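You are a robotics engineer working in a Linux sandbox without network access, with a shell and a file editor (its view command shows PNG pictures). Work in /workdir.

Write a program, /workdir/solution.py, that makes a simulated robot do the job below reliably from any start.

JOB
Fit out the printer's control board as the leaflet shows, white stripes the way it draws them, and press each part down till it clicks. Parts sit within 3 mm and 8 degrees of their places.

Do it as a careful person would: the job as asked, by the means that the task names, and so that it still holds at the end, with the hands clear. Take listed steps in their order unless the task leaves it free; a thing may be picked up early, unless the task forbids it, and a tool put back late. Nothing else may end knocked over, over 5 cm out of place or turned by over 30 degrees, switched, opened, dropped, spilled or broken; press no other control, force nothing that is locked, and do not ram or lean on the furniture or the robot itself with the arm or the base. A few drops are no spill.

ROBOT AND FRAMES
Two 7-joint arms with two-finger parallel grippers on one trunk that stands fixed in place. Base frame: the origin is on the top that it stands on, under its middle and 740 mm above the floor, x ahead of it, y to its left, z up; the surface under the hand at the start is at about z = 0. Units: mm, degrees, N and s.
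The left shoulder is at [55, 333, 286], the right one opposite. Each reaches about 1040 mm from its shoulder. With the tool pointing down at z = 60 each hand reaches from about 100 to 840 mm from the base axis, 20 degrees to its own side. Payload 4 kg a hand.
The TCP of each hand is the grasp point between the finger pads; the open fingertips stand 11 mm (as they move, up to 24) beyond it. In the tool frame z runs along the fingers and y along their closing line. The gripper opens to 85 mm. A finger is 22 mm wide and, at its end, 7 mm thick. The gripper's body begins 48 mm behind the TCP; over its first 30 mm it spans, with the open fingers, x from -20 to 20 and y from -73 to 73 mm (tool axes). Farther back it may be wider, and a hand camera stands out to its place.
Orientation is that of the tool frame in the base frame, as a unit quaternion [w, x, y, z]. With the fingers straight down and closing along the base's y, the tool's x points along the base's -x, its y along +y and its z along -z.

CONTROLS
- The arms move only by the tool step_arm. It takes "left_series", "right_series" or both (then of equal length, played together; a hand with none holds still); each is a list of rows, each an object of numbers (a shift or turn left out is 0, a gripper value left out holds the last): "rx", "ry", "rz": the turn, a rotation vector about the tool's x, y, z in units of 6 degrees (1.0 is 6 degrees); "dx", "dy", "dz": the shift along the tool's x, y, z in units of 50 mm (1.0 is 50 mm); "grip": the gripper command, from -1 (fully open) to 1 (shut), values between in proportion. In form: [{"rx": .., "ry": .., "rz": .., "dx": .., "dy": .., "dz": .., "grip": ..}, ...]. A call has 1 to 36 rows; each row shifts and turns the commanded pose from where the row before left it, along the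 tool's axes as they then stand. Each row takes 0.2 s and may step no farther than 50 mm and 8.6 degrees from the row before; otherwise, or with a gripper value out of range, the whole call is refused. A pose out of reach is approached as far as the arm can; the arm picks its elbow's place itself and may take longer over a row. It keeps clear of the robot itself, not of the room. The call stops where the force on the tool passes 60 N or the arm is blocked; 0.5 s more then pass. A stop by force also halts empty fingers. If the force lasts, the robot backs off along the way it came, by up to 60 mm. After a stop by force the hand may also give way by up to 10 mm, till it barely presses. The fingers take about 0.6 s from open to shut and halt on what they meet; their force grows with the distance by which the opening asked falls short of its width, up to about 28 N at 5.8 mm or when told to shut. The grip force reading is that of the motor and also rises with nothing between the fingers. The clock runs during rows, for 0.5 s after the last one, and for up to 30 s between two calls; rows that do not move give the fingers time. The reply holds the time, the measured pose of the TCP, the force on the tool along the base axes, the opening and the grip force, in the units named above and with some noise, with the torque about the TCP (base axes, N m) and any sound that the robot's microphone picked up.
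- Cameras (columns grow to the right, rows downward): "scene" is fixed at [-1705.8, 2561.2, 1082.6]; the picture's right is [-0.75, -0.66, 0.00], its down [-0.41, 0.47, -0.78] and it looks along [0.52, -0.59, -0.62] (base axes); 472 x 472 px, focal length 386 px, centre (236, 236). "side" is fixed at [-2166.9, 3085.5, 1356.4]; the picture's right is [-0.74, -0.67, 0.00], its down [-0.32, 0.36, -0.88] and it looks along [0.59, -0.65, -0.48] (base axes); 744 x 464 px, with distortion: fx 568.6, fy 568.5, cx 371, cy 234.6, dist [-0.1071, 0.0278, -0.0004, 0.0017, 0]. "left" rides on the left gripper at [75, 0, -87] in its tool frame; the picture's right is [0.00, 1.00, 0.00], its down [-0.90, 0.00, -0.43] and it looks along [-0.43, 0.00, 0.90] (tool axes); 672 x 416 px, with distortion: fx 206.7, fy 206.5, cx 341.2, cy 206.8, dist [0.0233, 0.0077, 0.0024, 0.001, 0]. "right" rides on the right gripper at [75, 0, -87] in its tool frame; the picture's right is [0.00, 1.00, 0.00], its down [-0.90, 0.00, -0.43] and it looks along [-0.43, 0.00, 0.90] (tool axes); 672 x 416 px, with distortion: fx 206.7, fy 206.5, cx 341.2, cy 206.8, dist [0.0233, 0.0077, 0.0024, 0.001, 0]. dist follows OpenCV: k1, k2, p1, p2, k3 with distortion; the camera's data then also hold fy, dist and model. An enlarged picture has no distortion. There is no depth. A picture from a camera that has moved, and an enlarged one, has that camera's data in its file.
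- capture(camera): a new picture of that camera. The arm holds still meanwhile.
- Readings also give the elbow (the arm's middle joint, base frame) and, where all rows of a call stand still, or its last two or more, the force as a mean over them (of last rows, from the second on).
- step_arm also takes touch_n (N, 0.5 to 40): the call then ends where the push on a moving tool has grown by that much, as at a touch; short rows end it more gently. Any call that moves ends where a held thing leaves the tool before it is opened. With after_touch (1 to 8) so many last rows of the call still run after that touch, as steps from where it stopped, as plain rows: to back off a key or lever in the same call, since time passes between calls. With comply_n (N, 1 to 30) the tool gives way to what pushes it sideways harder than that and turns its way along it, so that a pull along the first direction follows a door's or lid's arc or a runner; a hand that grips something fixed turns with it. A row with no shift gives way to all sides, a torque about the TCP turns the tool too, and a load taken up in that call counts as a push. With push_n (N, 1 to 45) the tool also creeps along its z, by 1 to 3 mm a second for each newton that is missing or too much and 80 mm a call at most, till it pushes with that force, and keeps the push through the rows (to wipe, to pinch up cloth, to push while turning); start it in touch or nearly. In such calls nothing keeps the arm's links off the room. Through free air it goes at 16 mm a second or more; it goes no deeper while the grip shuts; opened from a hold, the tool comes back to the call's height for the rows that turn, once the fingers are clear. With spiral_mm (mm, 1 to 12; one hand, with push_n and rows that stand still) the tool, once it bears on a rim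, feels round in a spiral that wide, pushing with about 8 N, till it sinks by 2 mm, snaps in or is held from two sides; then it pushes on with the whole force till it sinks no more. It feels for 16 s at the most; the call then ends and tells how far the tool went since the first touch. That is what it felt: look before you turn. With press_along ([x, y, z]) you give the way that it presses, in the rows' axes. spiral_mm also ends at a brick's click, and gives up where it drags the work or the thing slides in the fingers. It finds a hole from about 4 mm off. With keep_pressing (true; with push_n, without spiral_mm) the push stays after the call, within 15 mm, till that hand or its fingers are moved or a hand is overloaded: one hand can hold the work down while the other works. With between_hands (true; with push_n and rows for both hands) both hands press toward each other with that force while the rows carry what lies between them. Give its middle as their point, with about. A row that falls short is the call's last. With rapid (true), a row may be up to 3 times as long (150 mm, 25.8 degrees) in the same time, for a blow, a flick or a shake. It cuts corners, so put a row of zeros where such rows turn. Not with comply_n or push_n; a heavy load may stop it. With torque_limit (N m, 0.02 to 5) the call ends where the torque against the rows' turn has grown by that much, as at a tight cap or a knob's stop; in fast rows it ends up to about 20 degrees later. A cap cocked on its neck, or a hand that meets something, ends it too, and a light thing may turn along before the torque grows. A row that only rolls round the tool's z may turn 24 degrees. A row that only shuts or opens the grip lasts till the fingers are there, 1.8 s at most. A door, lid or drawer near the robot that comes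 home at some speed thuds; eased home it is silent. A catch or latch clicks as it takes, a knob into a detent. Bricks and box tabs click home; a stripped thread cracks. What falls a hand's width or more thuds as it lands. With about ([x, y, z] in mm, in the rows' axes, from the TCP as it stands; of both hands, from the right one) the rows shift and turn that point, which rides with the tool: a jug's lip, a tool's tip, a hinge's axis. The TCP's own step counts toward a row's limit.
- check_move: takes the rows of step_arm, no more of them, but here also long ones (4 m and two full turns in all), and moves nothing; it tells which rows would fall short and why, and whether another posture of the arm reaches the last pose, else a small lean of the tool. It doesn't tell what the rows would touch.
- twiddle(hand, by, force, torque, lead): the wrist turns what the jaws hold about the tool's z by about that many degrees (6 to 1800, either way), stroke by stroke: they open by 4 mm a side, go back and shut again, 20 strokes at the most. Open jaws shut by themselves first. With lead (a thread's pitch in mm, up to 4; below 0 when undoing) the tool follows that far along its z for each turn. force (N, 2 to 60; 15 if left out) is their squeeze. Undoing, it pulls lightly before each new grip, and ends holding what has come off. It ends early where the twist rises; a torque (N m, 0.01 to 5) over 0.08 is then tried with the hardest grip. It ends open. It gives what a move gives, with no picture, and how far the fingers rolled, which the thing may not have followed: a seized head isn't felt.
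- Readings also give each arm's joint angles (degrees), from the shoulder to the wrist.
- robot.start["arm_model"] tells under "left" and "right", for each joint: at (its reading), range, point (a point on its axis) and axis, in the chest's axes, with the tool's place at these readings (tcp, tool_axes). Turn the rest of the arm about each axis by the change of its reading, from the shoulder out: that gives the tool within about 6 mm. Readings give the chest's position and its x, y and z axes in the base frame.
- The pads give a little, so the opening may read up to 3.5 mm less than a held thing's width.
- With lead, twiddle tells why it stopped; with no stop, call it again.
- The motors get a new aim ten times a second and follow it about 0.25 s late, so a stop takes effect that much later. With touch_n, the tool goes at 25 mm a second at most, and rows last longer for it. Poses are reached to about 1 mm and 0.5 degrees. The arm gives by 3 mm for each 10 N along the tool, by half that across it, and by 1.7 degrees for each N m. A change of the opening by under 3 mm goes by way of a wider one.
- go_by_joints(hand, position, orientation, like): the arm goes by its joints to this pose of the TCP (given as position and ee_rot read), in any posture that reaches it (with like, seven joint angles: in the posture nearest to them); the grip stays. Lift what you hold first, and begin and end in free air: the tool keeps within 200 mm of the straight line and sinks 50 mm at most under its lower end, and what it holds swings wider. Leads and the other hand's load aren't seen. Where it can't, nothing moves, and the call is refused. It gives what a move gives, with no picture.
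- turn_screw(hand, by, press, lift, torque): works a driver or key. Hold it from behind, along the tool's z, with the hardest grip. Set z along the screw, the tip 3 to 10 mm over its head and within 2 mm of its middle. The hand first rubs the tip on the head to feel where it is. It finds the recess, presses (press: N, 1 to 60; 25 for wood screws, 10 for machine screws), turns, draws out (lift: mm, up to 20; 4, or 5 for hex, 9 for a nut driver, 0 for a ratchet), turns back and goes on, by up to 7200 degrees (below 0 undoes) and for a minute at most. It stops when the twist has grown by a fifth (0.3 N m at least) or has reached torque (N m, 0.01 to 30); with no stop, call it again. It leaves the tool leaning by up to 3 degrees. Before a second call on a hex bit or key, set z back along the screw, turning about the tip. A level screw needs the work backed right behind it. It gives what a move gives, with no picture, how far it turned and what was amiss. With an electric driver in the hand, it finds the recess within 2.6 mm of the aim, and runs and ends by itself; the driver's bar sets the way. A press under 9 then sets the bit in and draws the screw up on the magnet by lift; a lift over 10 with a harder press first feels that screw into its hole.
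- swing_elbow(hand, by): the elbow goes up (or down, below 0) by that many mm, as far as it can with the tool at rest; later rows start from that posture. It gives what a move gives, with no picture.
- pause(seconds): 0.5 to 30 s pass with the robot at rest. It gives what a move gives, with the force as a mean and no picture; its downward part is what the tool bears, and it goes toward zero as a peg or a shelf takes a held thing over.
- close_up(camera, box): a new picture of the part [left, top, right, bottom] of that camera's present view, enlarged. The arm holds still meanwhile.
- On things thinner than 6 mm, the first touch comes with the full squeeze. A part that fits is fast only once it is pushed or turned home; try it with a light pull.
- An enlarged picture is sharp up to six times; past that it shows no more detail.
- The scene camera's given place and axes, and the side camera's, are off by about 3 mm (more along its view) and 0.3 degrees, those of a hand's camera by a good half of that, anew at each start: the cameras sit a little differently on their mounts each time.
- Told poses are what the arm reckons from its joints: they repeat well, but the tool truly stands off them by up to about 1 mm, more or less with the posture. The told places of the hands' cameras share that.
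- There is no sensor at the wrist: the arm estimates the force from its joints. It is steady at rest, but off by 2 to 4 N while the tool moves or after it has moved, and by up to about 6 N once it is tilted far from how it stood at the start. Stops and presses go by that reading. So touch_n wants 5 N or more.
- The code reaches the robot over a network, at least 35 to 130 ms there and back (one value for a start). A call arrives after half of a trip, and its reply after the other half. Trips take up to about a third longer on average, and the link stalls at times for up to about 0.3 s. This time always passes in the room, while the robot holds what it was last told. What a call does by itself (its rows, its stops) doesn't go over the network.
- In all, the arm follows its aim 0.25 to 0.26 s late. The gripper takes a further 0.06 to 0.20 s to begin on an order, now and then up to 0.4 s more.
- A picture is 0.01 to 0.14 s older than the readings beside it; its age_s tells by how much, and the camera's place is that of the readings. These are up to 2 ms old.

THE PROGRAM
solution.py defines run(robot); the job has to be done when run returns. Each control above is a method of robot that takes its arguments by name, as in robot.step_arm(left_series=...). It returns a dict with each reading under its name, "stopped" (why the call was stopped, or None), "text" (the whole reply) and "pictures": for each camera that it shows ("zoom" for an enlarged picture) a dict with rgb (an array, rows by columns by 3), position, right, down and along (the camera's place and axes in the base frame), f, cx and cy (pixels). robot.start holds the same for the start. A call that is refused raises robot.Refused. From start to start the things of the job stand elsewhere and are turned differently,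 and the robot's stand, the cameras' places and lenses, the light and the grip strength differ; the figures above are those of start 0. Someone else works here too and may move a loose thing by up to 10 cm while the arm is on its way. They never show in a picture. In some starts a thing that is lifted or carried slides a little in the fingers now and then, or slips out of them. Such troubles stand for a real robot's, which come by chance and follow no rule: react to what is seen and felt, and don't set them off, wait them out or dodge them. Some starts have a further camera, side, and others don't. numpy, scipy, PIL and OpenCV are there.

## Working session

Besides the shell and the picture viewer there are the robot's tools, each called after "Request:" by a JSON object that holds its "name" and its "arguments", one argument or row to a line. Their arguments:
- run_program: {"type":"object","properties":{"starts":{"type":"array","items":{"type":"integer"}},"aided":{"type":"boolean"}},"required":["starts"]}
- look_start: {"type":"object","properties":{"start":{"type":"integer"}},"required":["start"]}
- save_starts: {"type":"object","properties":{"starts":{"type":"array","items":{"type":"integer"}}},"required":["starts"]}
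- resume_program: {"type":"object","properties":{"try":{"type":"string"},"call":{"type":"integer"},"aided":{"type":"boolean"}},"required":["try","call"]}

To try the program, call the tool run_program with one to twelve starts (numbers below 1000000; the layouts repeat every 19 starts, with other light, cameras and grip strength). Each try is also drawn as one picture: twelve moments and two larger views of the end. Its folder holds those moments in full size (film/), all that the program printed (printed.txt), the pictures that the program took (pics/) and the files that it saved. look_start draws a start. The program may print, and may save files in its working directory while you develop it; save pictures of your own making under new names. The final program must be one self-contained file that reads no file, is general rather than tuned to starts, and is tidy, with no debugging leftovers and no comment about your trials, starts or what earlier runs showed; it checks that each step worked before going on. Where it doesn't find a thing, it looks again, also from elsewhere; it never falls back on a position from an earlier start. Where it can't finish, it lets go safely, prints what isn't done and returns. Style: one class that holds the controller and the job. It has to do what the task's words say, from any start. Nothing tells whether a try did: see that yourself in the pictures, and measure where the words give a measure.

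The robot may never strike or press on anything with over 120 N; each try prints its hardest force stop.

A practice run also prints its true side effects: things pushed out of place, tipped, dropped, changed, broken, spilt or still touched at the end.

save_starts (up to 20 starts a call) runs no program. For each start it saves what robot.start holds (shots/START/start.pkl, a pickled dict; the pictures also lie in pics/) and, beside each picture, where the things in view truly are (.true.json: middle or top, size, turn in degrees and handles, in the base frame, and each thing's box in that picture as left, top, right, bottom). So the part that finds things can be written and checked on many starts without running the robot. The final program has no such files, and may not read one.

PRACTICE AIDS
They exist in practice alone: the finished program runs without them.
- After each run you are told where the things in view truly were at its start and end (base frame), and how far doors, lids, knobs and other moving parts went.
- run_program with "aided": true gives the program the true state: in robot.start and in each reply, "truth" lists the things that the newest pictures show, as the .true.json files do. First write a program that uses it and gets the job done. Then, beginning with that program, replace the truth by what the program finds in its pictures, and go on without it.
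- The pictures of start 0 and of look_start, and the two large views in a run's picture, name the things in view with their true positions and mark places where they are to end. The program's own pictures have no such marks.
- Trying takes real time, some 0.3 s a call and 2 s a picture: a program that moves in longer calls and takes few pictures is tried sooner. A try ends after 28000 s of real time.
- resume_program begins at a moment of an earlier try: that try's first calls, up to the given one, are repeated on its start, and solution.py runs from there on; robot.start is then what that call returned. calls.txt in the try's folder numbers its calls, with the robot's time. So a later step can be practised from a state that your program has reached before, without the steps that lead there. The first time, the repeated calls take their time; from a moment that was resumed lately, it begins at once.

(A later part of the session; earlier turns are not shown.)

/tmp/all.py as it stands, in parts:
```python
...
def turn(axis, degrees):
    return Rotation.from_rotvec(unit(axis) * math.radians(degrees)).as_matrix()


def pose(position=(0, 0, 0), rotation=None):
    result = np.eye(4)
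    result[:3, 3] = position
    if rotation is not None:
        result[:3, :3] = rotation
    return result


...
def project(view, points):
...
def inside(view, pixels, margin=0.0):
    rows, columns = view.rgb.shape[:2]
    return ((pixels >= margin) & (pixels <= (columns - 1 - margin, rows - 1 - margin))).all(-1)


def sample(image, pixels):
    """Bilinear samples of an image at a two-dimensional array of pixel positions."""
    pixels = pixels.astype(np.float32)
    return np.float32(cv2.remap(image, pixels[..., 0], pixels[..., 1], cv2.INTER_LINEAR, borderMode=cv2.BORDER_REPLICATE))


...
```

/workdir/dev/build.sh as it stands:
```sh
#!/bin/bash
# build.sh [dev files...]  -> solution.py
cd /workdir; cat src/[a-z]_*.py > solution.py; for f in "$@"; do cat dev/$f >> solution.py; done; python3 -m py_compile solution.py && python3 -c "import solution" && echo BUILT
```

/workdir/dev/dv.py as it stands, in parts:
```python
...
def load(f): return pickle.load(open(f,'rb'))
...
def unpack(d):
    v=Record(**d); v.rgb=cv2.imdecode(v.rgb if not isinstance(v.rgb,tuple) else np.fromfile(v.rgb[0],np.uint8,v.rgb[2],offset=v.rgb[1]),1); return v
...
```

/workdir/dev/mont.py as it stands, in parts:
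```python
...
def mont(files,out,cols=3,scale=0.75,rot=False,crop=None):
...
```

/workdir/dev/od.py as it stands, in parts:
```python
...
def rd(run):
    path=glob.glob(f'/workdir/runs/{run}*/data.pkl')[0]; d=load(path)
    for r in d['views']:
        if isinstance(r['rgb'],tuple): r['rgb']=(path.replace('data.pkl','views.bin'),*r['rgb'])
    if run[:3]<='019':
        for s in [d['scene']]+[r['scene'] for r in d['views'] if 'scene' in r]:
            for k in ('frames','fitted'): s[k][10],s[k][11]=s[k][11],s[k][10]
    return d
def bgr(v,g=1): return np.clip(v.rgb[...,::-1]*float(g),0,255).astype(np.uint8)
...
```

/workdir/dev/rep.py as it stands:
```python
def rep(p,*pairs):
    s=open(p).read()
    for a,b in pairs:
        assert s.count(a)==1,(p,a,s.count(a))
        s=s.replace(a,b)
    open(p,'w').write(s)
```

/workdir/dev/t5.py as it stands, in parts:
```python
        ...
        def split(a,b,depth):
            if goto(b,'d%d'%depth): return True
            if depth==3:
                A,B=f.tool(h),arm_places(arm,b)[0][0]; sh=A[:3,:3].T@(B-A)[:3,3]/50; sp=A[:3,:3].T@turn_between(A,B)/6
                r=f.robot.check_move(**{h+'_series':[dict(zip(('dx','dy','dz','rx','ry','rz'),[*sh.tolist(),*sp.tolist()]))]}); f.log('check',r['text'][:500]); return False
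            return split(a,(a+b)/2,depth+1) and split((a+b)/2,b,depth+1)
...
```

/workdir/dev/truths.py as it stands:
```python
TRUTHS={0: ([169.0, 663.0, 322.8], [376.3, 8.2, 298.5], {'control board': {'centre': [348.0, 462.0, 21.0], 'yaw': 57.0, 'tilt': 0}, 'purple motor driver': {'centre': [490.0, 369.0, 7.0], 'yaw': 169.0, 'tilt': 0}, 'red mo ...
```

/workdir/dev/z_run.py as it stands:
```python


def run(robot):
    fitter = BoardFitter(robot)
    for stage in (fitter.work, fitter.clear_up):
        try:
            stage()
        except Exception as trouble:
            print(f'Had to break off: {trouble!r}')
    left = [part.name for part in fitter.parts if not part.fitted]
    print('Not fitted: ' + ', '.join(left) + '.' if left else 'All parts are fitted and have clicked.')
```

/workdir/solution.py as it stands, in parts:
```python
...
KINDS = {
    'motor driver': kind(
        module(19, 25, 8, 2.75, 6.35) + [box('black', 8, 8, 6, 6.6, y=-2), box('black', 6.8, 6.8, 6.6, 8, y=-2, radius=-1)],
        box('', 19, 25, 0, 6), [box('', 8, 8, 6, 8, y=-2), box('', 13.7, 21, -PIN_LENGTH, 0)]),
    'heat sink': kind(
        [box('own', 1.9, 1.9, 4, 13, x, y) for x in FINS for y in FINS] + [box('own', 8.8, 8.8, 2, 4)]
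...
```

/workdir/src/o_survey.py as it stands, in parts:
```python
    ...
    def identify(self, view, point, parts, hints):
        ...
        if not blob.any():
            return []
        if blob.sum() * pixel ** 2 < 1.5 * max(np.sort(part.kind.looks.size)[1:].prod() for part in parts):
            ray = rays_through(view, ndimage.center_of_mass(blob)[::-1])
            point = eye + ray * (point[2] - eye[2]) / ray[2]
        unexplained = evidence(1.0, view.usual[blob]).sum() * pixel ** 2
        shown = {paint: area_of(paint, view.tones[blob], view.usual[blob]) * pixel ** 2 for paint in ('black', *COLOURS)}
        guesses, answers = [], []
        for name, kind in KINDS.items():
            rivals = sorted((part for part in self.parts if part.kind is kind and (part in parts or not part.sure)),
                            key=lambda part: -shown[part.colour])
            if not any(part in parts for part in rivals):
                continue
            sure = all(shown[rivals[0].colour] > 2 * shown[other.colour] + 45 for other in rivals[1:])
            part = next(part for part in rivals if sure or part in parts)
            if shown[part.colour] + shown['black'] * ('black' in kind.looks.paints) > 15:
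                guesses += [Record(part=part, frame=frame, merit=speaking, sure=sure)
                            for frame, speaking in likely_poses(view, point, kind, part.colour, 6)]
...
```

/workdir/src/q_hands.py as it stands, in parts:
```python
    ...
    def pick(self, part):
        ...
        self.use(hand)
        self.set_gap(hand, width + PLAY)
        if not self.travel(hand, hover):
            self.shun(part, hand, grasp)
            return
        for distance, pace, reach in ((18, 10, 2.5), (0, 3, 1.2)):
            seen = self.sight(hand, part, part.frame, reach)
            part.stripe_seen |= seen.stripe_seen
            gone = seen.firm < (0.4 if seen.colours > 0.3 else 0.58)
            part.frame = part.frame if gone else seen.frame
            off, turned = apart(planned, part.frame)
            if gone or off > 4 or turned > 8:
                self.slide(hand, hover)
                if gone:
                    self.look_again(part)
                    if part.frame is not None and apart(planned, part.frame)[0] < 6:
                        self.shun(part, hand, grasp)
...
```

```bash
cd /workdir; python3 - <<'E'
exec(open('/workdir/dev/rep.py').read())
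rep('src/q_hands.py',("gone = seen.firm < (0.4 if seen.colours > 0.3 else 0.58)","gone = seen.firm < (0.58 if distance and seen.colours < 0.3 else 0.4)"))
E
cat src/a_geom.py src/d_arm.py; ls dev | tr '\n' ' '; grep -l -i leaflet dev/*.py
```

```text
import itertools
import math
from types import SimpleNamespace as Record

import cv2
import numpy as np
from scipy import ndimage
from scipy.sparse.csgraph import dijkstra
from scipy.spatial import ConvexHull
from scipy.spatial.transform import Rotation

# ------------------------------------------------------------------ geometry
# A pose is a 4 x 4 matrix. Lengths are in mm and angles in degrees.

X, Y, Z = np.eye(3)
CORNERS = np.array(list(itertools.product((0, 1), repeat=3)), bool)


def unit(v):
    v = np.asarray(v, float)
    return v / (np.linalg.norm(v, axis=-1, keepdims=True) + 1e-12)


def turn(axis, degrees):
    return Rotation.from_rotvec(unit(axis) * math.radians(degrees)).as_matrix()


def pose(position=(0, 0, 0), rotation=None):
    result = np.eye(4)
    result[:3, 3] = position
    if rotation is not None:
        result[:3, :3] = rotation
    return result


def inverse(frame):
    return pose(-frame[:3, :3].T @ frame[:3, 3], frame[:3, :3].T)


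def carry(frame, points):
    return np.asarray(points, float) @ frame[:3, :3].T + frame[:3, 3]


def lowest(frame, points):
    """The height of the lowest of some points of a frame."""
    return carry(frame, points)[:, 2].min()


def shifted(frame, by):
    return pose(frame[:3, 3] + by, frame[:3, :3])


def turn_between(a, b):
    """Rotation vector, in base axes, that turns pose a to pose b."""
    return Rotation.from_matrix(b[:3, :3] @ a[:3, :3].T).as_rotvec(degrees=True)


def apart(a, b):
    """Distance and angle between two poses."""
    return np.linalg.norm(b[:3, 3] - a[:3, 3]), np.linalg.norm(turn_between(a, b))


def angle(a, b):
    return math.degrees(math.acos(np.clip(unit(a) @ unit(b), -1, 1)))


def aligning(a, b):
    """The shortest rotation that takes direction a to direction b."""
    axis = np.cross(a, b)
    if np.linalg.norm(axis) < 1e-9:
        axis = np.cross(a, (0.6, 0.0, 0.8))
    return turn(axis, angle(a, b))


def box(paint, width, depth, bottom, top, x=0.0, y=0.0, radius=0.0):
    """A box of a model; a radius below 0 marks one whose edges are not to be measured."""
    return paint, (x - width / 2, y - depth / 2, bottom), (x + width / 2, y + depth / 2, top), radius


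def model(boxes):
    paints, low, high, radii = zip(*boxes)
    low, high = np.array(low, float), np.array(high, float)
    return Record(paints=paints, low=low, high=high, radii=np.array(radii, float), boxes=list(boxes),
                  corners=np.where(CORNERS[None], high[:, None], low[:, None]).reshape(-1, 3),
                  middle=(low.min(0) + high.max(0)) / 2, size=high.max(0) - low.min(0))


def boxes_at(shape, frame):
    """The boxes of a model that stands at a pose, square to the axes."""
    corners = carry(frame, shape.corners).reshape(-1, 8, 3)
    return list(zip(shape.paints, corners.min(1), corners.max(1), shape.radii))


def resting_ups(shape):
    """For each of the six sides of a model, the direction in its frame that points up when it lies on that side."""
    faces = ConvexHull(shape.corners - shape.middle).equations
    return -faces[(np.array([-Z, Z, -Y, Y, -X, X]) @ faces[:, :3].T / -faces[:, 3]).argmax(1), :3]


def on_bench(shape, up):
    """The pose at which a model lies on the bench over the origin, with a direction of its frame pointing up."""
    frame = pose(-aligning(up, Z) @ shape.middle, aligning(up, Z))
    return shifted(frame, -lowest(frame, shape.corners) * Z)


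def cast(shape, origin, rays):
    """Where rays first meet a model: distance (inf for a miss), box and face."""
    reciprocal = (1 / np.where(np.abs(rays) < 1e-9, 1e-9, rays)).T[..., None]
    origin = np.reshape(origin, (-1, 3)).T[..., None]
    a, b = (shape.low.T[:, None] - origin) * reciprocal, (shape.high.T[:, None] - origin) * reciprocal
    enter, leave = np.minimum(a, b), np.maximum(a, b).min(0)
    distance = enter.max(0)
    distance[(distance > leave) | (leave < 0)] = np.inf
    which, each = distance.argmin(1), np.arange(len(rays))
    axis = enter[:, each, which].argmax(0)
    return distance[each, which], which, 2 * axis + (rays[each, axis] < 0)

# ------------------------------------------------------------------ arms and collisions

DOWN = np.diag([-1.0, 1.0, -1.0])
SWIVELS = (0, -25, 25, -50, 50)
PAD_WIDTH, PAD_LENGTH = 22.0, 37.5
PLAY = 4.5


def fingertip(gap):
    """How far the fingertips stand beyond the TCP at an opening."""
    return 24.3 - 57.15 + math.sqrt(57.15 ** 2 - (gap / 2 - 5.5) ** 2)


def fingertip_corners(gap):
    return np.array([(x * PAD_WIDTH / 2, y * (gap / 2 + 7), fingertip(gap)) for x in (-1, 1) for y in (-1, 1)])


def pad_edges():
    """For each wide open finger pad, the ends of some edges that the hand's camera sees, in the tool frame."""
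    half, tip = 42.6, fingertip(85.2)
    edges = np.array([[(11, half + 1, tip - 2.1), (11, half + 6, tip - 2.1)], [(-6, half, tip), (6, half, tip)]]
                     + [[(11, half + y, tip - 7), (11, half + y, tip - 23)] for y in (2.15, 7.25)])
    return [edges * (1, side, 1) + (-0.87, 0, 0.35) for side in (-1, 1)]


def hand_model(gap, play=0.0):
    """The gripper with its camera and wrist, in the tool frame, as it opens from gap by play."""
    tip, half, more = fingertip(gap), gap / 2 + play / 4, play / 2
    boxes = [box('palm', 40, 88, -100, -48), box('hand', 76, 76, -150, -100), box('hand', 26, 32, -122, -84, x=-44),
             box('hand', 36, 28, -118, -83, x=80), box('hand', 30, 90, -165, -130, x=53), box('hand', 92, 92, -355, -150)]
    for side in (-1, 1):
        boxes += [box('pad', PAD_WIDTH, 7 + more, tip - PAD_LENGTH, tip, y=side * (half + 3.5)),
                  box('pad', 16, 6.5 + more, tip - PAD_LENGTH, tip - 6, y=side * (half + 10.25)),
                  box('finger', 30, 32 + more, tip - 56, tip - PAD_LENGTH, y=side * (half + 16)),
                  box('finger', 40, 56, tip - 102, tip - 56, y=side * (41 + gap / 12))]
    return model(boxes)


def finger_model(gap):
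    """What the hand's own camera sees of it."""
    return model([one for one in hand_model(gap).boxes if one[0] != 'hand'])


def joint_frames(points, axes, angles):
    """For rows of joint angles, the motion of each link from where it is with all joints at zero."""
    angles = np.atleast_2d(angles)
    frames, frame = [], np.eye(4)
    for point, axis, column in zip(points, axes, angles.T):
        step = np.tile(np.eye(4), (len(angles), 1, 1))
        step[:, :3, :3] = Rotation.from_rotvec(np.outer(column, axis), degrees=True).as_matrix()
        step[:, :3, 3] = point - step[:, :3, :3] @ point
        frame = frame @ step
        frames.append(frame)
    return frames


def read_arm(start, hand):
    """An arm's joints and tool in the base frame, with all joints at zero."""
    told = start['arm_model'][hand]
    chest = pose(start['chest position'], Rotation.from_matrix(np.transpose(start['chest axes'])).as_matrix())
    points, axes = carry(chest, told['point']), unit(told['axis']) @ chest[:3, :3].T
    frames = [frame[0] for frame in joint_frames(points, axes, -np.array(told['at']))]
    tool = chest @ pose(told['tcp'], Rotation.from_matrix(np.transpose(told['tool_axes'])).as_matrix())
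    arm = Record(points=np.array([carry(frame, point) for frame, point in zip(frames, points)]),
                 axes=np.array([frame[:3, :3] @ axis for frame, axis in zip(frames, axes)]),
                 tool=frames[-1] @ tool, limits=np.array(told['range'], float))
    arm.shoulder = np.append(arm.points[0, :2], arm.points[1, 2])
    arm.senses = np.sign(arm.axes[range(7), [2, 1, 2, 1, 2, 1, 2]])
    arm.bends = np.linspace(arm.limits[3, 1], arm.limits[3, 0], 144)
    arm.spans = {}
    for swivel in SWIVELS:
        angles = np.zeros((len(arm.bends), 4))
        angles[:, 2], angles[:, 3] = swivel, arm.bends
        arm.spans[swivel] = joint_frames(arm.points, arm.axes, angles)[3][:, :3] @ np.append(arm.points[5], 1) - arm.shoulder
    return arm


def arm_places(arm, angles):
    """Tool poses, elbows and wrists for rows of joint angles."""
    frames = joint_frames(arm.points, arm.axes, angles)
    return (frames[6] @ arm.tool, frames[2][:, :3] @ np.append(arm.points[3], 1),
            frames[4][:, :3] @ np.append(arm.points[5], 1))


def postures(arm, tools):
    """Elbow-up joint angles that reach each tool pose, and how awkward each is (inf: out of reach)."""
    tools = np.reshape(tools, (-1, 4, 4))
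    wrist = tools[:, :3] @ np.append(carry(inverse(arm.tool), arm.points[5]), 1) - arm.shoulder
    reach = np.linalg.norm(wrist, axis=1)
    results = []
    for swivel, spans in arm.spans.items():
        lengths = np.linalg.norm(spans, axis=1)
        x, y, z = (np.interp(reach, lengths, column) for column in spans.T)
        raised = np.arccos(np.clip(wrist[:, 2] / np.hypot(x, z), -1, 1))
        heading = np.arctan2(wrist[:, 1], wrist[:, 0]) - np.arctan2(y, np.hypot(x, z) * np.sin(raised))
        angles = np.zeros((len(tools), 7))
        angles[:, :2] = np.degrees([heading, raised - np.arctan2(x, z)]).T * arm.senses[:2]
        angles[:, 2], angles[:, 3] = swivel, np.interp(reach, lengths, arm.bends)
        forearm = joint_frames(arm.points, arm.axes, angles[:, :4])[3][:, :3, :3]
        rest = forearm.transpose(0, 2, 1) @ tools[:, :3, :3] @ arm.tool[:3, :3].T
        for sign in (1, -1):
            angles[:, 4:] = arm.senses[4:] * np.degrees([
                np.arctan2(sign * rest[:, 1, 2], sign * rest[:, 0, 2]), sign * np.arccos(np.clip(rest[:, 2, 2], -1, 1)),
                np.arctan2(sign * rest[:, 2, 1], -sign * rest[:, 2, 0])]).T
            results.append(angles.copy())
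    angles = np.stack(results, 1)
    spare = np.minimum(angles - arm.limits[:, 0], arm.limits[:, 1] - angles)
    awkward = (np.square(np.maximum(0, 1 - spare / (25, 25, 25, 14, 30, 20, 30))).sum(2) * 4
               + abs(angles[..., 2]) / 60 + np.square(angles[..., 4] / 130) + (angles[..., 5] < 0) * 0.5
               + 4 * np.square(np.maximum(0, 1 - abs(angles[..., 5]) / 30))
               + 4 * np.square(np.maximum(0, 1 - angles[..., 3] / 40)))
    awkward[(spare < 4).any(2) | (angles[..., 3] < 14)] = np.inf
    return angles, awkward


def solids(shape, frames, margins):
    """A model's boxes at each of some poses, as oriented boxes that want a margin round them."""
    frames = np.reshape(frames, (-1, 1, 4, 4))
    middles = np.column_stack([(shape.low + shape.high) / 2, np.ones(len(shape.low))])
    centres = (frames[..., :3, :] @ middles[..., None])[..., 0]
    count = centres.shape[:2]
    return (centres, np.broadcast_to(frames[..., :3, :3], (*count, 3, 3)),
            np.broadcast_to((shape.high - shape.low) / 2, (*count, 3)), np.broadcast_to(margins, count))


def rods(starts, ends, radius, margin):
    """Oriented boxes round the links from starts to ends."""
    along = unit(ends - starts)
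    side = unit(np.cross(along, (0.01, 0.02, 1.0)))
    halves = np.column_stack([np.full((len(along), 2), radius), np.linalg.norm(ends - starts, axis=1) / 2 + radius])
    return (((starts + ends) / 2)[:, None], np.stack([side, np.cross(along, side), along], -1)[:, None],
            halves[:, None], np.full((len(along), 1), margin))


def together(groups):
    return tuple(np.concatenate(arrays, 1) for arrays in zip(*groups))


def clearance(bodies, obstacles, enough=8.0):
    """For each set of bodies, the least room (up to enough) beyond the margins to the obstacles."""
    centres, axes, halves, margins = bodies
    if len(centres) > 256:
        return np.concatenate([clearance([array[first:first + 256] for array in bodies], obstacles, enough)
                               for first in range(0, len(centres), 256)])
    extent = (abs(axes) @ halves[..., None])[..., 0] + margins[..., None] + enough
    far_centres, far_axes, far_halves, far_margins = (array[0] for array in obstacles)
    far_extent = (abs(far_axes) @ far_halves[..., None])[..., 0] + far_margins[:, None]
    about = np.flatnonzero(((far_centres + far_extent > (centres - extent).min((0, 1), initial=np.inf))
                            & (far_centres - far_extent < (centres + extent).max((0, 1), initial=-np.inf))).all(1))
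    near = np.ones((*margins.shape, len(about)), bool)
    for k in range(3):
        near &= abs(centres[..., k, None] - far_centres[about, k]) < extent[..., k, None] + far_extent[about, k]
    row, body, other = np.nonzero(near)
    other, own = about[other], axes[row, body].transpose(0, 2, 1)
    turned, offset = own @ far_axes[other], own @ (far_centres[other] - centres[row, body])[..., None]
    spare, theirs = margins[row, body] + far_margins[other], turned.transpose(0, 2, 1)

    def gaps_along(lines, some):
        lengths = np.linalg.norm(lines, axis=2)
        gaps = (abs(lines @ offset[some]) - abs(lines) @ halves[row[some], body[some], :, None]
                - abs(lines @ turned[some]) @ far_halves[other[some], :, None])[..., 0]
        return np.where(lengths > 1e-3, gaps / np.maximum(lengths, 1e-3), -np.inf).max(1, initial=-np.inf) - spare[some]

    gaps = gaps_along(np.concatenate([np.broadcast_to(np.eye(3), theirs.shape), theirs], 1), slice(None))
    close = gaps < enough
    gaps[close] = np.maximum(gaps[close], gaps_along(np.concatenate([np.cross(axis, theirs[close]) for axis in np.eye(3)], 1), close))
    result = np.full(len(centres), enough)
    np.minimum.at(result, row, gaps)
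    return result


def pinches(body, axis):
    """The ways to pinch a box along one of its axes: a tool pose in its frame, and a cost for a poor hold."""
    order = [axis, *np.delete(range(3), axis)]
    (width, length, height), (across, lengthwise, upright) = body.size[order], np.eye(3)[order]
    along, up = (line.ravel() for line in np.meshgrid(*(np.arange(0.25, size, 0.5) - size / 2 for size in (length, height))))
    for sign, lean in itertools.product((1, -1), range(-180, 180, 15)):
        axes = np.column_stack([np.cross(sign * across, -upright), sign * across, -upright]) @ turn(Y, lean)
        face = (np.outer(along, lengthwise) + np.outer(up, upright)) @ axes
        for side, depth in itertools.product(np.arange(-9, 9.1, 0.75 if axis == 1 and length < 6 else 3),
                                             np.arange(-6, min(12, face[:, 2].max() + 2), 0.7)):
            pinched = (abs(face[:, 0] - side) < PAD_WIDTH / 2) & (face[:, 2] < depth)
            area = pinched.sum() / 4
            if area > 14 and depth - face[pinched, 2].min() > 2.6:
                yield (pose(body.middle + axes @ (side, 0, depth - fingertip(width)), axes),
                       150 / area + abs(along[pinched].mean()) / 3 + abs(side) / 30 + 0.3 * axis)


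def grasps(kind):
    """The ways to hold a part: tool poses in its frame, widths, costs, and whether it can be fitted in that hold."""
    places = [(kind.body, axis) for axis in np.flatnonzero(kind.body.size[:2] < 60)]
    places += [(model([handle]), axis) for handle, axis in kind.handles]
    found = []
    for body, axis in places:
        ways, width = list(pinches(body, axis)), body.size[axis]
        room = clearance(solids(hand_model(width, PLAY), [tool for tool, _ in ways], 0.0), solids(kind.solid, pose(), 0.0), 1.0)
        found += [(tool, width, cost + 5 * (body is not kind.body), body is kind.body)
                  for (tool, cost), free in zip(ways, room) if free > -0.1]
    return Record(**{name: np.array(column) for name, column in zip(('tools', 'widths', 'costs', 'fitting'), zip(*found))})


def rests(kind):
    """The poses at which a part can be left to stand or lie on the bench, each with a cost for how easily it topples."""
    found = []
    for frame in (on_bench(kind.solid, up) for up in kind.ups):
        corners = carry(frame, kind.solid.corners)
        height, feet = corners[:, 2].max(), corners[corners[:, 2] < 0.1, :2]
        slimness = height / np.ptp(feet, axis=0).min()
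        if slimness < 5:
            found.append((frame, slimness ** 2 / 12 + (height / 48) ** 2))
    return found
build.sh bundle.py dims.py dims2.py drops.sh dv.py ex1.py ex2.py ex3.py ex4.py ex5.py kin0.py lg.sh lib0.py mktruth.py mont.py o_bfit.py o_bfit2.py o_black.py o_blem.py o_blem2.py o_blem3.py o_board.py o_br.py o_bv.py o_cal.py o_depth.py o_flat.py o_fuse.py o_h.py o_hold.py o_id.py o_ident.py o_loc.py o_mem.py o_plan.py o_plan_img.py o_push.py o_read.py o_route.py o_sight.py o_spots.py o_sur.py o_sure.py o_v.py o_way.py od.py ov.sh paints.pkl paints.py rect.py rep.py scene0.pkl scene18.pkl scene3.pkl t1.py t2.py t3.py t4.py t5.py t6.py t_cap.py t_drop.py t_lib.py t_res.py t_survey.py truths.py z_run.py dev/paints.py
dev/t1.py
dev/t2.py
dev/t_survey.py
dev/truths.py
```

```bash
cd /workdir; cat src/f_match.py; ls runs | awk -F'start' '{printf "%s:%d ", $0, $2%19}' | tr ' ' '\n' | grep -E '^0(2[7-9]|3)' | sort -t: -k2 -n | awk -F: '!s[$2]++' | tr '\n' ' '
```

```text
# ------------------------------------------------------------------ telling a part and its pose

PATCH, SPINS = 32, 36


def templates(shape):
    """How a model looks from all round: the axes of each look in its frame, and a mask for each paint."""
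    heights = np.linspace(-1, 1, 242)[1:-1]
    around = np.arange(len(heights)) * math.pi * (3 - math.sqrt(5))
    level = np.sqrt(1 - heights ** 2)
    axes = np.array([aligning(Z, along) for along in np.column_stack([level * np.cos(around), level * np.sin(around), heights])])
    cell = np.linalg.norm(shape.size) / (PATCH - 3)
    line = (np.arange(PATCH) - (PATCH - 1) / 2) * cell
    grid = np.stack([*np.meshgrid(line, line), np.full((PATCH, PATCH), -100)], -1).reshape(-1, 3)
    labels = []
    for look in axes:
        distance, which, _ = cast(shape, shape.middle + grid @ look.T, np.tile(look[:, 2], (len(grid), 1)))
        labels.append(np.where(np.isfinite(distance), np.array(shape.paints)[which], ''))
    return Record(axes=axes, cell=cell, masks={paint: (np.array(labels) == paint).astype(np.float32) for paint in set(shape.paints)})


def evidence(painted, usual):
    """How much more each pixel speaks for a paint than for the background, from -1 to 1.

    usual is how well the background explains each pixel, and NaN where nothing can be told.
    """
    return np.nan_to_num(np.log((painted + 0.1) / (usual + 0.1)) / math.log(11))


def area_of(paint, tones, usual):
    """How many of some pixels plainly speak for a paint."""
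    return (evidence(share(tones, paint), usual) > 0.5).sum()


def likely_poses(view, point, kind, colour, count):
    """The poses near a point at which a part best explains a view, each with the area (mm2) that speaks for it."""
    looks, room = kind.templates, 6
    axes = aligning(view.pose[:3, 2], point - view.pose[:3, 3]) @ view.pose[:3, :3]
    side = PATCH + 2 * room
    line = (np.arange(3 * side) - (3 * side - 1) / 2) * looks.cell / 2
    pixels = project(view, point + np.stack(np.meshgrid(line, line), -1) @ axes[:, :2].T)
    tones, usual = sample(view.tones, pixels), np.where(inside(view, pixels), sample(view.usual, pixels), np.nan)
    scores = 0.0
    for paint, masks in looks.masks.items():
        image = cv2.blur(evidence(share(tones, paint_of(paint, colour)), usual).astype(np.float32), (3, 3))
        spun = []
        for spin in range(SPINS):
            linear = 2 * turn(Z, 360 * spin / SPINS)[:2, :2]
            matrix = np.column_stack([linear, (3 * side - 1) / 2 - linear.sum(1) * (side - 1) / 2])
            spun.append(cv2.warpAffine(image, matrix, (side, side), flags=cv2.INTER_LINEAR | cv2.WARP_INVERSE_MAP))
        windows = np.lib.stride_tricks.sliding_window_view(np.array(spun), (PATCH, PATCH), (1, 2))
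        scores = scores + windows.reshape(-1, PATCH * PATCH) @ masks.T
    scores = scores.reshape(SPINS, -1, len(looks.axes)) * looks.cell ** 2
    shifts, scores = scores.argmax(1).ravel(), scores.max(1).ravel()
    spins = np.array([axes @ turn(Z, 360 * spin / SPINS) for spin in range(SPINS)])
    rotations = (spins[:, None] @ looks.axes.transpose(0, 2, 1)).reshape(-1, 3, 3)
    ranks, found = scores + 0.05 * abs(scores.max()) * (abs(rotations[:, 2]).max(1) > 0.985), []
    while len(found) < count:
        best = ranks.argmax()
        row, column = divmod(shifts[best], 2 * room + 1)
        middle = point + spins[best // len(looks.axes)] @ (column - room, row - room, 0) * looks.cell
        found.append((pose(middle - rotations[best] @ kind.looks.middle, rotations[best]), scores[best]))
        for same in kind.turns:
            ranks[np.einsum('nij,ij->n', rotations, rotations[best] @ same[:3, :3]) > 2.75] = -np.inf
    return found


def covering(view, shape, frame, count):
    """A square grid of pixels over a model: for each, whether it meets the model, and which box and face of it."""
    outline = project(view, carry(frame, shape.corners))
    grid = np.stack(np.meshgrid(*np.linspace(outline.min(0), outline.max(0), count).T), -1)
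    rays = rays_through(view, grid).reshape(-1, 3) @ frame[:3, :3]
    distance, which, face = (one.reshape(count, count) for one in cast(shape, carry(inverse(frame), view.pose[:3, 3]), rays))
    return grid, np.isfinite(distance), which, face


def stray_edges(view, shape, frame):
    """The share of a model in a view that shows edges where the part has a plain face."""
    grid, met, which, face = covering(view, shape, frame, 80)
    seen = met & np.isfinite(sample(view.usual, grid)) & inside(view, grid)
    faces = np.where(seen & (np.array(shape.paints)[which] == 'own'), 6 * which + face, -1)
    plain = (faces >= 0) & (ndimage.morphological_gradient(faces, 7) == 0)
    shades = np.log(sample(cv2.GaussianBlur(view.rgb, (0, 0), 1.0), grid) + 20)
    return (plain & (ndimage.morphological_gradient(shades, (3, 3, 1)).max(2) > 0.2)).sum() / max(1, seen.sum())


def paint_match(view, shape, frame, colour, unexplained=0.0):
    """How well a view bears out a model at a pose: by its paints (-1 to 1), and by the shades of its faces (0 to 1).

    unexplained is the area (mm2) of the blob that the model should account for.
    """
    grid, met, which, face = covering(view, shape, frame, 60)
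    tones, usual = sample(view.tones, grid), sample(view.usual, grid)
    seen = met & np.isfinite(usual) & inside(view, grid)
    if seen.sum() < 20:
        return 0.0, 0.0
    tones, usual, which, face = tones[seen], usual[seen], which[seen], face[seen]
    paints, index = np.unique(shape.paints, return_inverse=True)
    speaking = sum(evidence(share(tones[index[which] == k], paint_of(paint, colour)), usual[index[which] == k]).sum()
                   for k, paint in enumerate(paints))
    cell = (grid[1, 1] - grid[0, 0]).prod() * pixel_size(view, carry(frame, shape.middle)) ** 2
    possible = max(evidence(1.0, usual).sum(), unexplained / cell, 0.3 * len(usual))
    tops = np.unique(shape.high[:, 2], return_inverse=True)[1]
    groups = np.unique((tops[which] * len(paints) + index[which]) * 6 + face, return_inverse=True)[1]
    shades = np.log(tones[:, 2] + 0.1)
    means = np.bincount(groups, shades) / np.bincount(groups)
    return max(-1.0, speaking / possible), means[groups].var() / (shades.var() + 0.003)


def own_colour(view, shape, frame, colour):
    """How well a colour suits the faces of a model that bear the part's own, from 0 to 1; 0 where few of them show."""
    grid, met, which, _ = covering(view, shape, frame, 60)
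    own = met & (np.array(shape.paints)[which] == 'own')
    return float(share(sample(view.tones, grid)[own], colour).mean()) if own.sum() > 400 else 0.0


def blob_near(view, point):
    """The pixels of what the background doesn't explain at a point, thin lines left out."""
    pixel = pixel_size(view, point)
    disc = cv2.getStructuringElement(cv2.MORPH_ELLIPSE, (int(2.2 / pixel) | 1,) * 2)
    distance = np.linalg.norm(np.indices(view.usual.shape)[::-1].T - project(view, point), axis=2).T * pixel
    strange = ((view.usual < 0.5) & (view.ground | (distance < 16))).astype(np.uint8)
    for first, second in ((cv2.MORPH_OPEN, cv2.MORPH_CLOSE), (cv2.MORPH_CLOSE, cv2.MORPH_OPEN)):
        patches = ndimage.label(cv2.morphologyEx(cv2.morphologyEx(strange, first, disc), second, disc))[0]
        weights = np.bincount(patches.ravel(), (np.exp(-np.square(distance / 12)) * (patches > 0)).ravel()) * pixel ** 2
        if weights.max() > 3:
            return patches == weights.argmax()
    return np.zeros(strange.shape, bool)


def laid_flat(kind, frame):
    """The nearest pose at which a part would rest on something level."""
    rotation = aligning(frame[:3, :3] @ kind.ups[(kind.ups @ frame[2, :3]).argmax()], Z) @ frame[:3, :3]
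    return pose(carry(frame, kind.body.middle) - rotation @ kind.body.middle, rotation)


def outlines_apart(kind, a, b):
    """How far the corners of a part's body at one pose are, at the most, from those at another."""
    return np.linalg.norm(carry(a, kind.body.corners)[:, None] - carry(b, kind.body.corners), axis=2).min(1).max()


def look_alikes(kind, frame):
    """The poses at which a part's body has about the same outline as at this one."""
    body, rotations = kind.body, []
    for other in Rotation.create_group('O').as_matrix():
        fresh = not any(np.allclose(other, known @ same[:3, :3]) for known in rotations for same in kind.turns)
        if fresh and np.allclose(abs(other) @ body.size, body.size, rtol=0.2):
            rotations.append(other)
    return [frame @ pose(body.middle - rotation @ body.middle, rotation) for rotation in rotations]


def stripe_turn(view, kind, frame):
    """The turn about its z that puts a part's stripe, if it has one, where a view shows it; None where that isn't plain."""
    if 'white' not in kind.looks.paints:
        return pose()
    if angle(frame[:3, 2], view.pose[:3, 3] - frame[:3, 3]) > 75:
        return None
    stripe = kind.looks.paints.index('white')
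    low, high = kind.looks.low[stripe], kind.looks.high[stripe]
    edge, outward = min(low[1], high[1], key=abs), np.sign(low[1])
    spots = np.array([[(x, edge + outward * y, high[2]) for x in np.linspace(0.8 * low[0], 0.8 * high[0], 15)]
                      for y in (1.2, 0.7, -0.7, -1.2)])
    turns = [pose(rotation=turn(Z, yaw)) for yaw in range(0, 360, 90 if np.ptp(kind.body.size[:2]) < 1 else 180)]
    shades = np.log([sample(view.rgb, project(view, carry(frame @ one, spots))).min(-1) + 6 for one in turns])
    contrasts = np.median(shades[:, :2].mean(1) - shades[:, 2:].mean(1), 1)
    second, best = np.sort(contrasts)[-2:]
    return turns[contrasts.argmax()] if best > max(0.18, second + 0.1) else None


def squeezed(hold, grip):
    """How a part that lay at a pose in the tool's frame sits once the pads have shut round a point of it."""
    across = abs(hold[1, :3]).argmax()
    rotation = aligning(hold[:3, across] * np.sign(hold[1, across]), Y) @ hold[:3, :3]
    return pose(carry(hold, grip) * (1, 0, 1) - rotation @ grip, rotation)


def fit_in_fingers(view, kind, colour, hold):
    """A held part's pose in the tool's frame, and how firm that fit is. hold is where it was; it may have slid since."""
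    back, middle = inverse(view.tool), carry(hold, kind.body.middle)
    local = Record(**{**vars(view), 'pose': back @ view.pose})
    occluders = [(shape, back @ frame) for shape, frame in view.occluders]
    across = unit(np.cross(Y, middle - local.pose[:3, 3]))

    def fitted(shift, lean, freedom, reaches):
        start = pose(middle + shift * across, turn(Y, lean)) @ shifted(hold, -middle)
        frame = refine([local], kind.looks, start, freedom, reaches, occluders)[0]
        firm = firmness(local, kind.looks, frame, occluders, ways=[90], unseen=0.5)
        change = 0.03 * np.linalg.norm(carry(frame, kind.body.middle) - middle) + 0.008 * apart(hold, frame)[1]
        shades = paint_match(view, kind.looks, view.tool @ frame, colour)[1]
        return Record(frame=frame, firm=firm, rank=firm + 0.4 * shades - change)

    answers = [fitted(0, 0, (0.3, 0.3, 0.3, 0.4, 0.4, 0.4), (0.8, 0.6, 0.4))]
    answers[0].rank += 0.1
    if answers[0].firm < 0.8:
        answers += [fitted(shift, lean, (0.8, 0.3, 0.8, 0.5, 3, 0.5), (1.2, 0.8, 0.5, 0.4))
                    for shift in (0, -1.2, 1.2, -2.5, 2.5, -4.5, 4.5, -6.5, 6.5) for lean in (0, -8, 8, -16, 16, -26, 26)]
    best = max(answers, key=lambda one: one.rank)
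    return best.frame, best.firm
027_start133:0 028_start134:1 029_start135:2 027_start136:3 028_start137:4 029_start138:5 027_start139:6 029_start140:7 027_start141:8 028_start142:9 027_start143:10 027_start144:11 028_start145:12 028_start146:13 027_start147:14 028_start148:15 027_start149:16 028_start150:17 029_start151:18 
```

```bash
cd /workdir; cat > dev/o_leaf.py <<'E'
exec(open('/workdir/dev/od.py').read())
runs='027_start133 028_start134 029_start135 027_start136 028_start137 029_start138 027_start139 029_start140 027_start141 028_start142 027_start143 027_start144 028_start145 028_start146 027_start147 028_start148 027_start149 028_start150 029_start151'.split()
out=[]
for k,run in enumerate(runs):
    d=rd(run); T=TRUTHS[k][2].get('board leaflet')
    if T is None:
        out.append(None); print(k,'no truth'); continue
    R=turn(Z,T['yaw']+90); up=R@np.array([math.cos(math.radians(64)),0,math.sin(math.radians(64))]); right=R@-Y; c=np.array(T['centre'],float)
    u,w=np.meshgrid(np.arange(-215,215,0.5),np.arange(165,-165,-0.5)); P=c+u[...,None]*right+w[...,None]*up
    groups={}
    for r in d['views']:
        if r['call']<64 and 600<r['fx']<660: groups.setdefault(tuple(r['tool'][:3,3].round()),[]).append(r)
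    best=None
    for g in groups.values():
        im=np.zeros((*u.shape,3),np.float32); cov=np.zeros(u.shape,bool)
        for r in g:
            v=unpack(r); px=project(v,P); ok=inside(v,px,1)&((P-v.pose[:3,3])@v.pose[:3,2]>20); im[ok]=sample(v.rgb,px)[ok]; cov|=ok
        if best is None or cov.mean()>best[0]: best=(cov.mean(),im)
    out.append(best[1][...,::-1].astype(np.uint8)); print(k,'%.2f'%best[0],end='; ')
pickle.dump(out,open('/tmp/leaf.pkl','wb'))
cv2.imwrite('pics/m.png',np.hstack([o for o in out if o is not None][:2]))
E
python3 dev/o_leaf.py
```

```text
0 0.77; 1 0.72; 2 0.67; 3 0.83; 4 0.67; 5 0.75; 6 no truth
7 0.74; 8 0.74; 9 0.75; 10 0.70; 11 no truth
12 no truth
13 0.73; 14 0.71; 15 no truth
16 0.71; 17 no truth
18 no truth
```

View /workdir/pics/m.png

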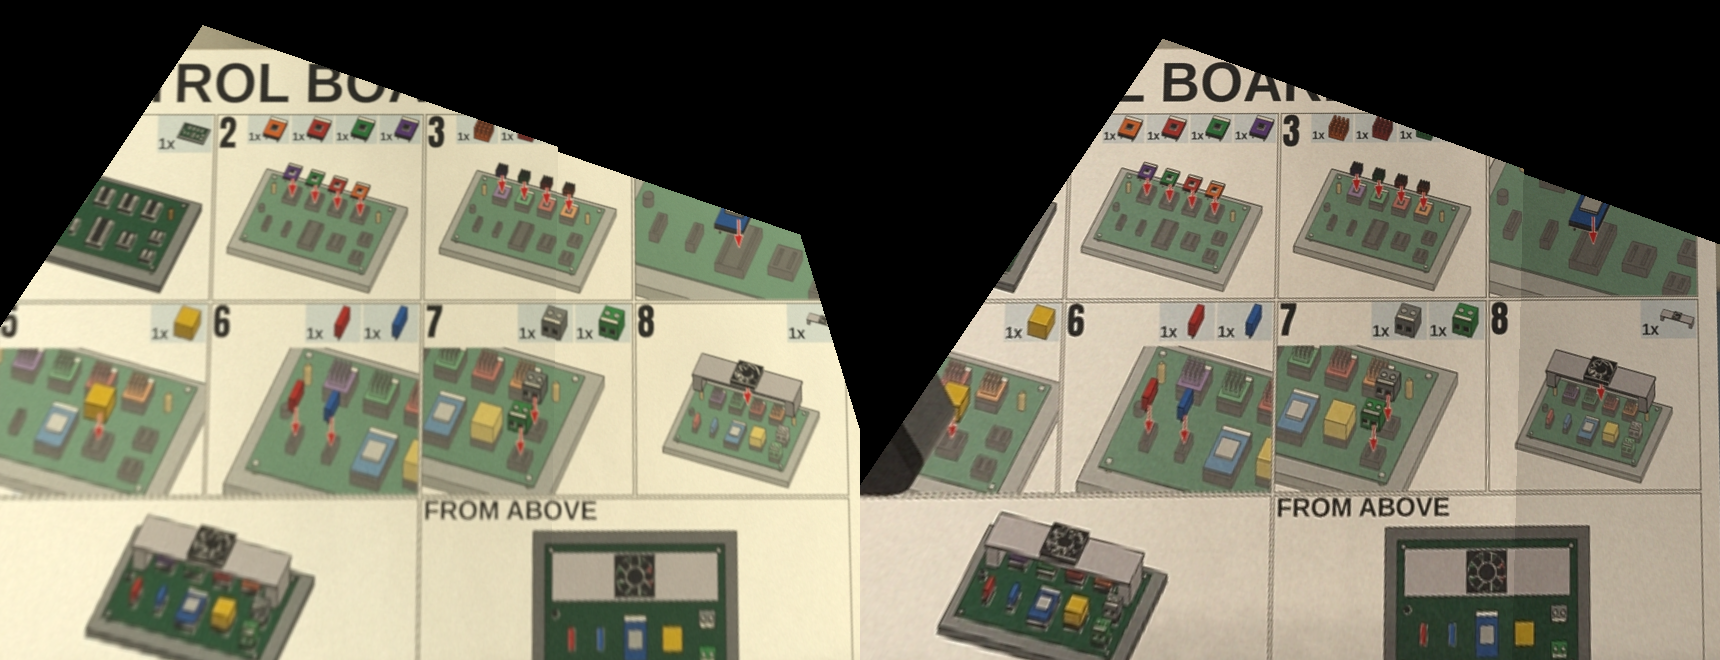

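```bash
cd /workdir; cat > dev/o_leaf2.py <<'E'
exec(open('/workdir/dev/od.py').read())
runs='027_start133 028_start134 029_start135 027_start136 028_start137 029_start138 027_start139 029_start140 027_start141 028_start142 027_start143 027_start144 028_start145 028_start146 027_start147 028_start148 027_start149 028_start150 029_start151'.split()
ref=load('/tmp/leaf.pkl')[0]; S=cv2.SIFT_create(); k0,d0=S.detectAndCompute(cv2.cvtColor(ref,cv2.COLOR_BGR2GRAY),None); bf=cv2.BFMatcher(); ims=[]
crops=[(255,150,385,240),(265,345,420,465),(425,345,575,465)]
for k,run in enumerate(runs):
    d=rd(run); best=[(0,np.zeros((120,150,3),np.uint8))]*3
    for r in d['views']:
        if r['call']<64 and 600<r['fx']<660:
            im=bgr(unpack(r)); k1,d1=S.detectAndCompute(cv2.cvtColor(im,cv2.COLOR_BGR2GRAY),None)
            if d1 is None or len(k1)<20: continue
            m=[a for a,b in bf.knnMatch(d0,d1,k=2) if a.distance<0.75*b.distance]
            if len(m)<12: continue
            H,inl=cv2.findHomography(np.float32([k0[a.queryIdx].pt for a in m]),np.float32([k1[a.trainIdx].pt for a in m]),cv2.RANSAC,3)
            if H is None or inl.sum()<12: continue
            w=cv2.warpPerspective(im,H,ref.shape[1::-1],flags=cv2.WARP_INVERSE_MAP|cv2.INTER_CUBIC)
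            for i,(a,b,c,e) in enumerate(crops):
                o=w[b:e,a:c]; sc=(o.max(2)>0).mean()**8*inl.sum()
                if sc>best[i][0]: best[i]=(sc,cv2.resize(o,(150,120),interpolation=cv2.INTER_CUBIC))
    o=np.hstack([b[1] for b in best]); o=np.clip(o*(200/np.percentile(o,90)),0,255).astype(np.uint8); cv2.putText(o,str(k),(2,14),0,.5,(0,0,255),2); ims.append(o)
mont(ims,'pics/m.png',4,1)
E
python3 dev/o_leaf2.py
```

```text
(no output)
```

View /workdir/pics/m.png

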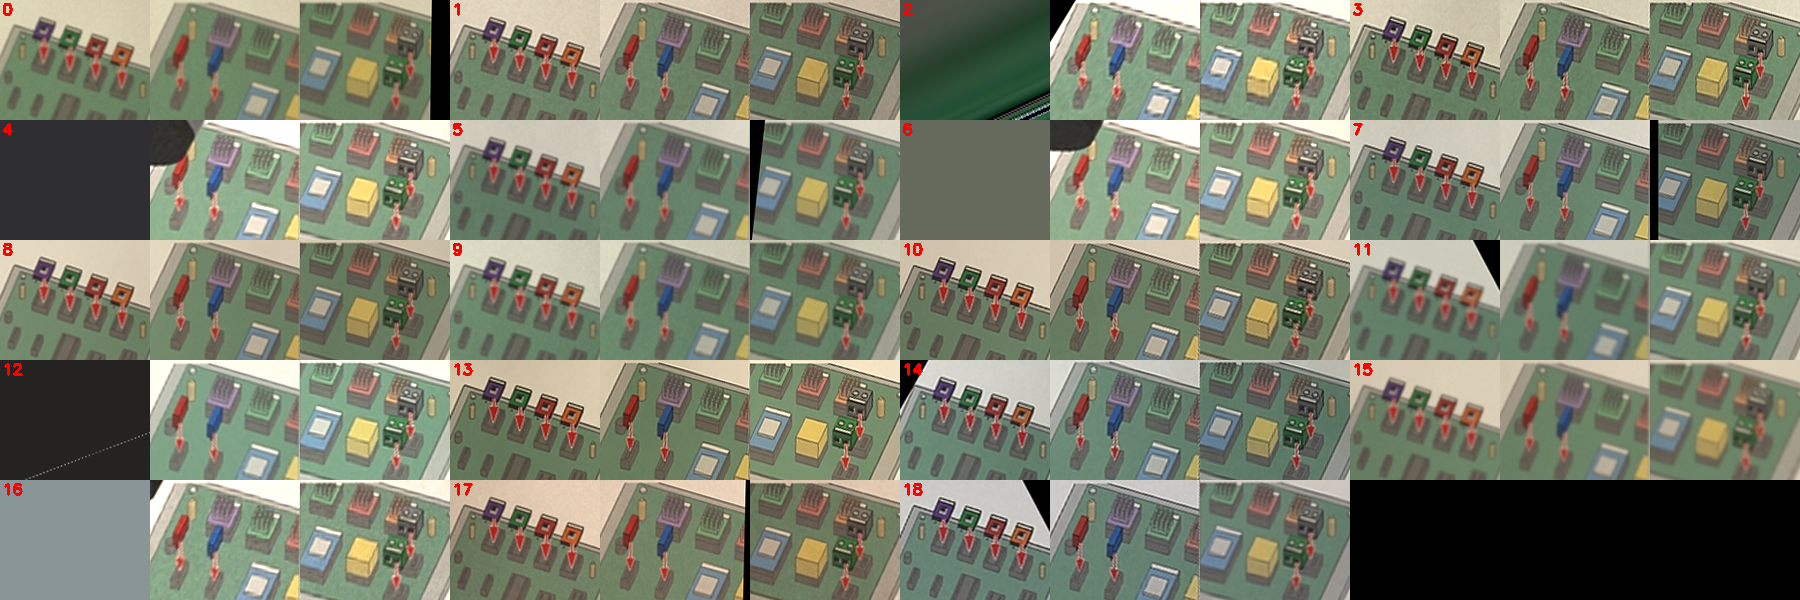

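```bash
cd /workdir; python3 - <<'E'
p='src/a_geom.py'; s=open(p).read()
doc='''"""Fits out the printer's control board as its leaflet shows.

The hand cameras survey the bench and look closely at every blob till each part is known, with its pose and stripe.
In the leaflet's order each part is then picked up, turned over on the bench if need be, lined up over its seat
by sight and pressed down till it clicks. A part that is moved, slips or falls is looked for and taken up again.
"""
'''
if not s.startswith('"""'): open(p,'w').write(doc+s)
E
dev/build.sh z_run.py; python3 -m pyflakes solution.py 2>&1 | head; python3 - <<'E'
import ast,re,collections
s=open('/workdir/solution.py').read(); t=ast.parse(s)
names=collections.Counter(re.findall(r'[A-Za-z_]\w*',s))
for n in ast.walk(t):
    if isinstance(n,(ast.FunctionDef,ast.ClassDef)) and names[n.name]<2: print('unused def',n.name)
    if isinstance(n,ast.Name) and isinstance(n.ctx,ast.Store) and names[n.id]<2: print('unused var',n.id)
    if isinstance(n,ast.keyword) and n.arg and names[n.arg]<2: print('kw once',n.arg,end='; ')
    if isinstance(n,ast.FunctionDef):
        loads={m.id for m in ast.walk(n) if isinstance(m,ast.Name) and isinstance(m.ctx,ast.Load)}
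        for m in ast.walk(n):
            if isinstance(m,ast.Name) and isinstance(m.ctx,ast.Store) and m.id not in loads and m.id!='_': print('local unused',n.name,m.id)
        for a in n.args.args:
            if a.arg not in loads and a.arg!='self': print('arg unused',n.name,a.arg)
L=s.split('\n'); print(len(L),'lines; longest',max(map(len,L)),sum(len(l)>130 for l in L))
print([l.strip() for l in L if 'print(' in l or 'open(' in l])
for i,l in enumerate(L):
    if l.startswith('# ---') or l.startswith('    # ---'): print(i+1,[bool(x) for x in L[i-3:i]],l.strip('# -'))
E
```

```text
BUILT
python3.13: No module named pyflakes
unused def run
unused def __init__
local unused identify name
kw once mode; kw once borderValue; kw once borderMode; kw once interpolation; kw once rtol; kw once orientation; kw once return_counts; kw once return_predecessors; kw once push_n; kw once spiral_mm; kw once press_along; kw once borderType; kw once default; 2271 lines; longest 142 23
["print(f'Had to break off: {trouble!r}')", "print('Not fitted: ' + ', '.join(left) + '.' if left else 'All parts are fitted and have clicked.')"]
18 [True, True, False] geometry
124 [True, True, False] the things of the job
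222 [True, True, False] pictures
427 [True, True, False] arms and collisions
640 [True, False, False] colours
737 [True, False, False] the plan of the bench
853 [True, False, False] telling a part and its pose
1052 [True, True, False] the controller and the job
1104 [True, True, False] readings
1155 [True, True, False] keeping clear
1254 [True, True, False] moving
1353 [True, True, False] looking
1544 [True, True, False] looking closely
1689 [True, True, False] choosing a hold
1815 [True, True, False] checking from close by
1920 [True, True, False] picking up and setting down
2029 [True, True, False] fitting
2096 [True, True, False] working with the fingertips
2200 [True, True, False] the job
```

```bash
cd /workdir; python3 - <<'E'
exec(open('/workdir/dev/rep.py').read())
rep('src/o_survey.py',("        for name, kind in KINDS.items():\n            rivals","        for kind in KINDS.values():\n            rivals"))
for n in ('b_models','c_fit','d_arm','m_motion'):
    p=f'src/{n}.py'; s=open(p).read()
    if not s.startswith('\n\n'): open(p,'w').write('\n'+s)
E
sed -i 's/^from scipy.spatial.transform import Rotation$/&/' src/a_geom.py; dev/build.sh z_run.py; grep -n -B3 '^# ---' solution.py | cut -c1-60 | head -24; cp -r src bak/src_final1; cp solution.py bak/final1.py
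```

```text
BUILT
15-from scipy.spatial import ConvexHull
16-from scipy.spatial.transform import Rotation
17-
18:# -------------------------------------------------------
--
122-    return distance[each, which], which, 2 * axis + (ray
123-
124-
125:# ------------------------------------------------------
--
221-         tray([(19, 22, 18, 22), (22, 42, -36, 2), (16, 
222-
223-
224:# ------------------------------------------------------
--
427-    return np.sqrt(np.linalg.norm(step.mean(1), axis=1))
428-
429-
430:# ------------------------------------------------------
--
640-    return found
641-
642-
643:# ------------------------------------------------------
```

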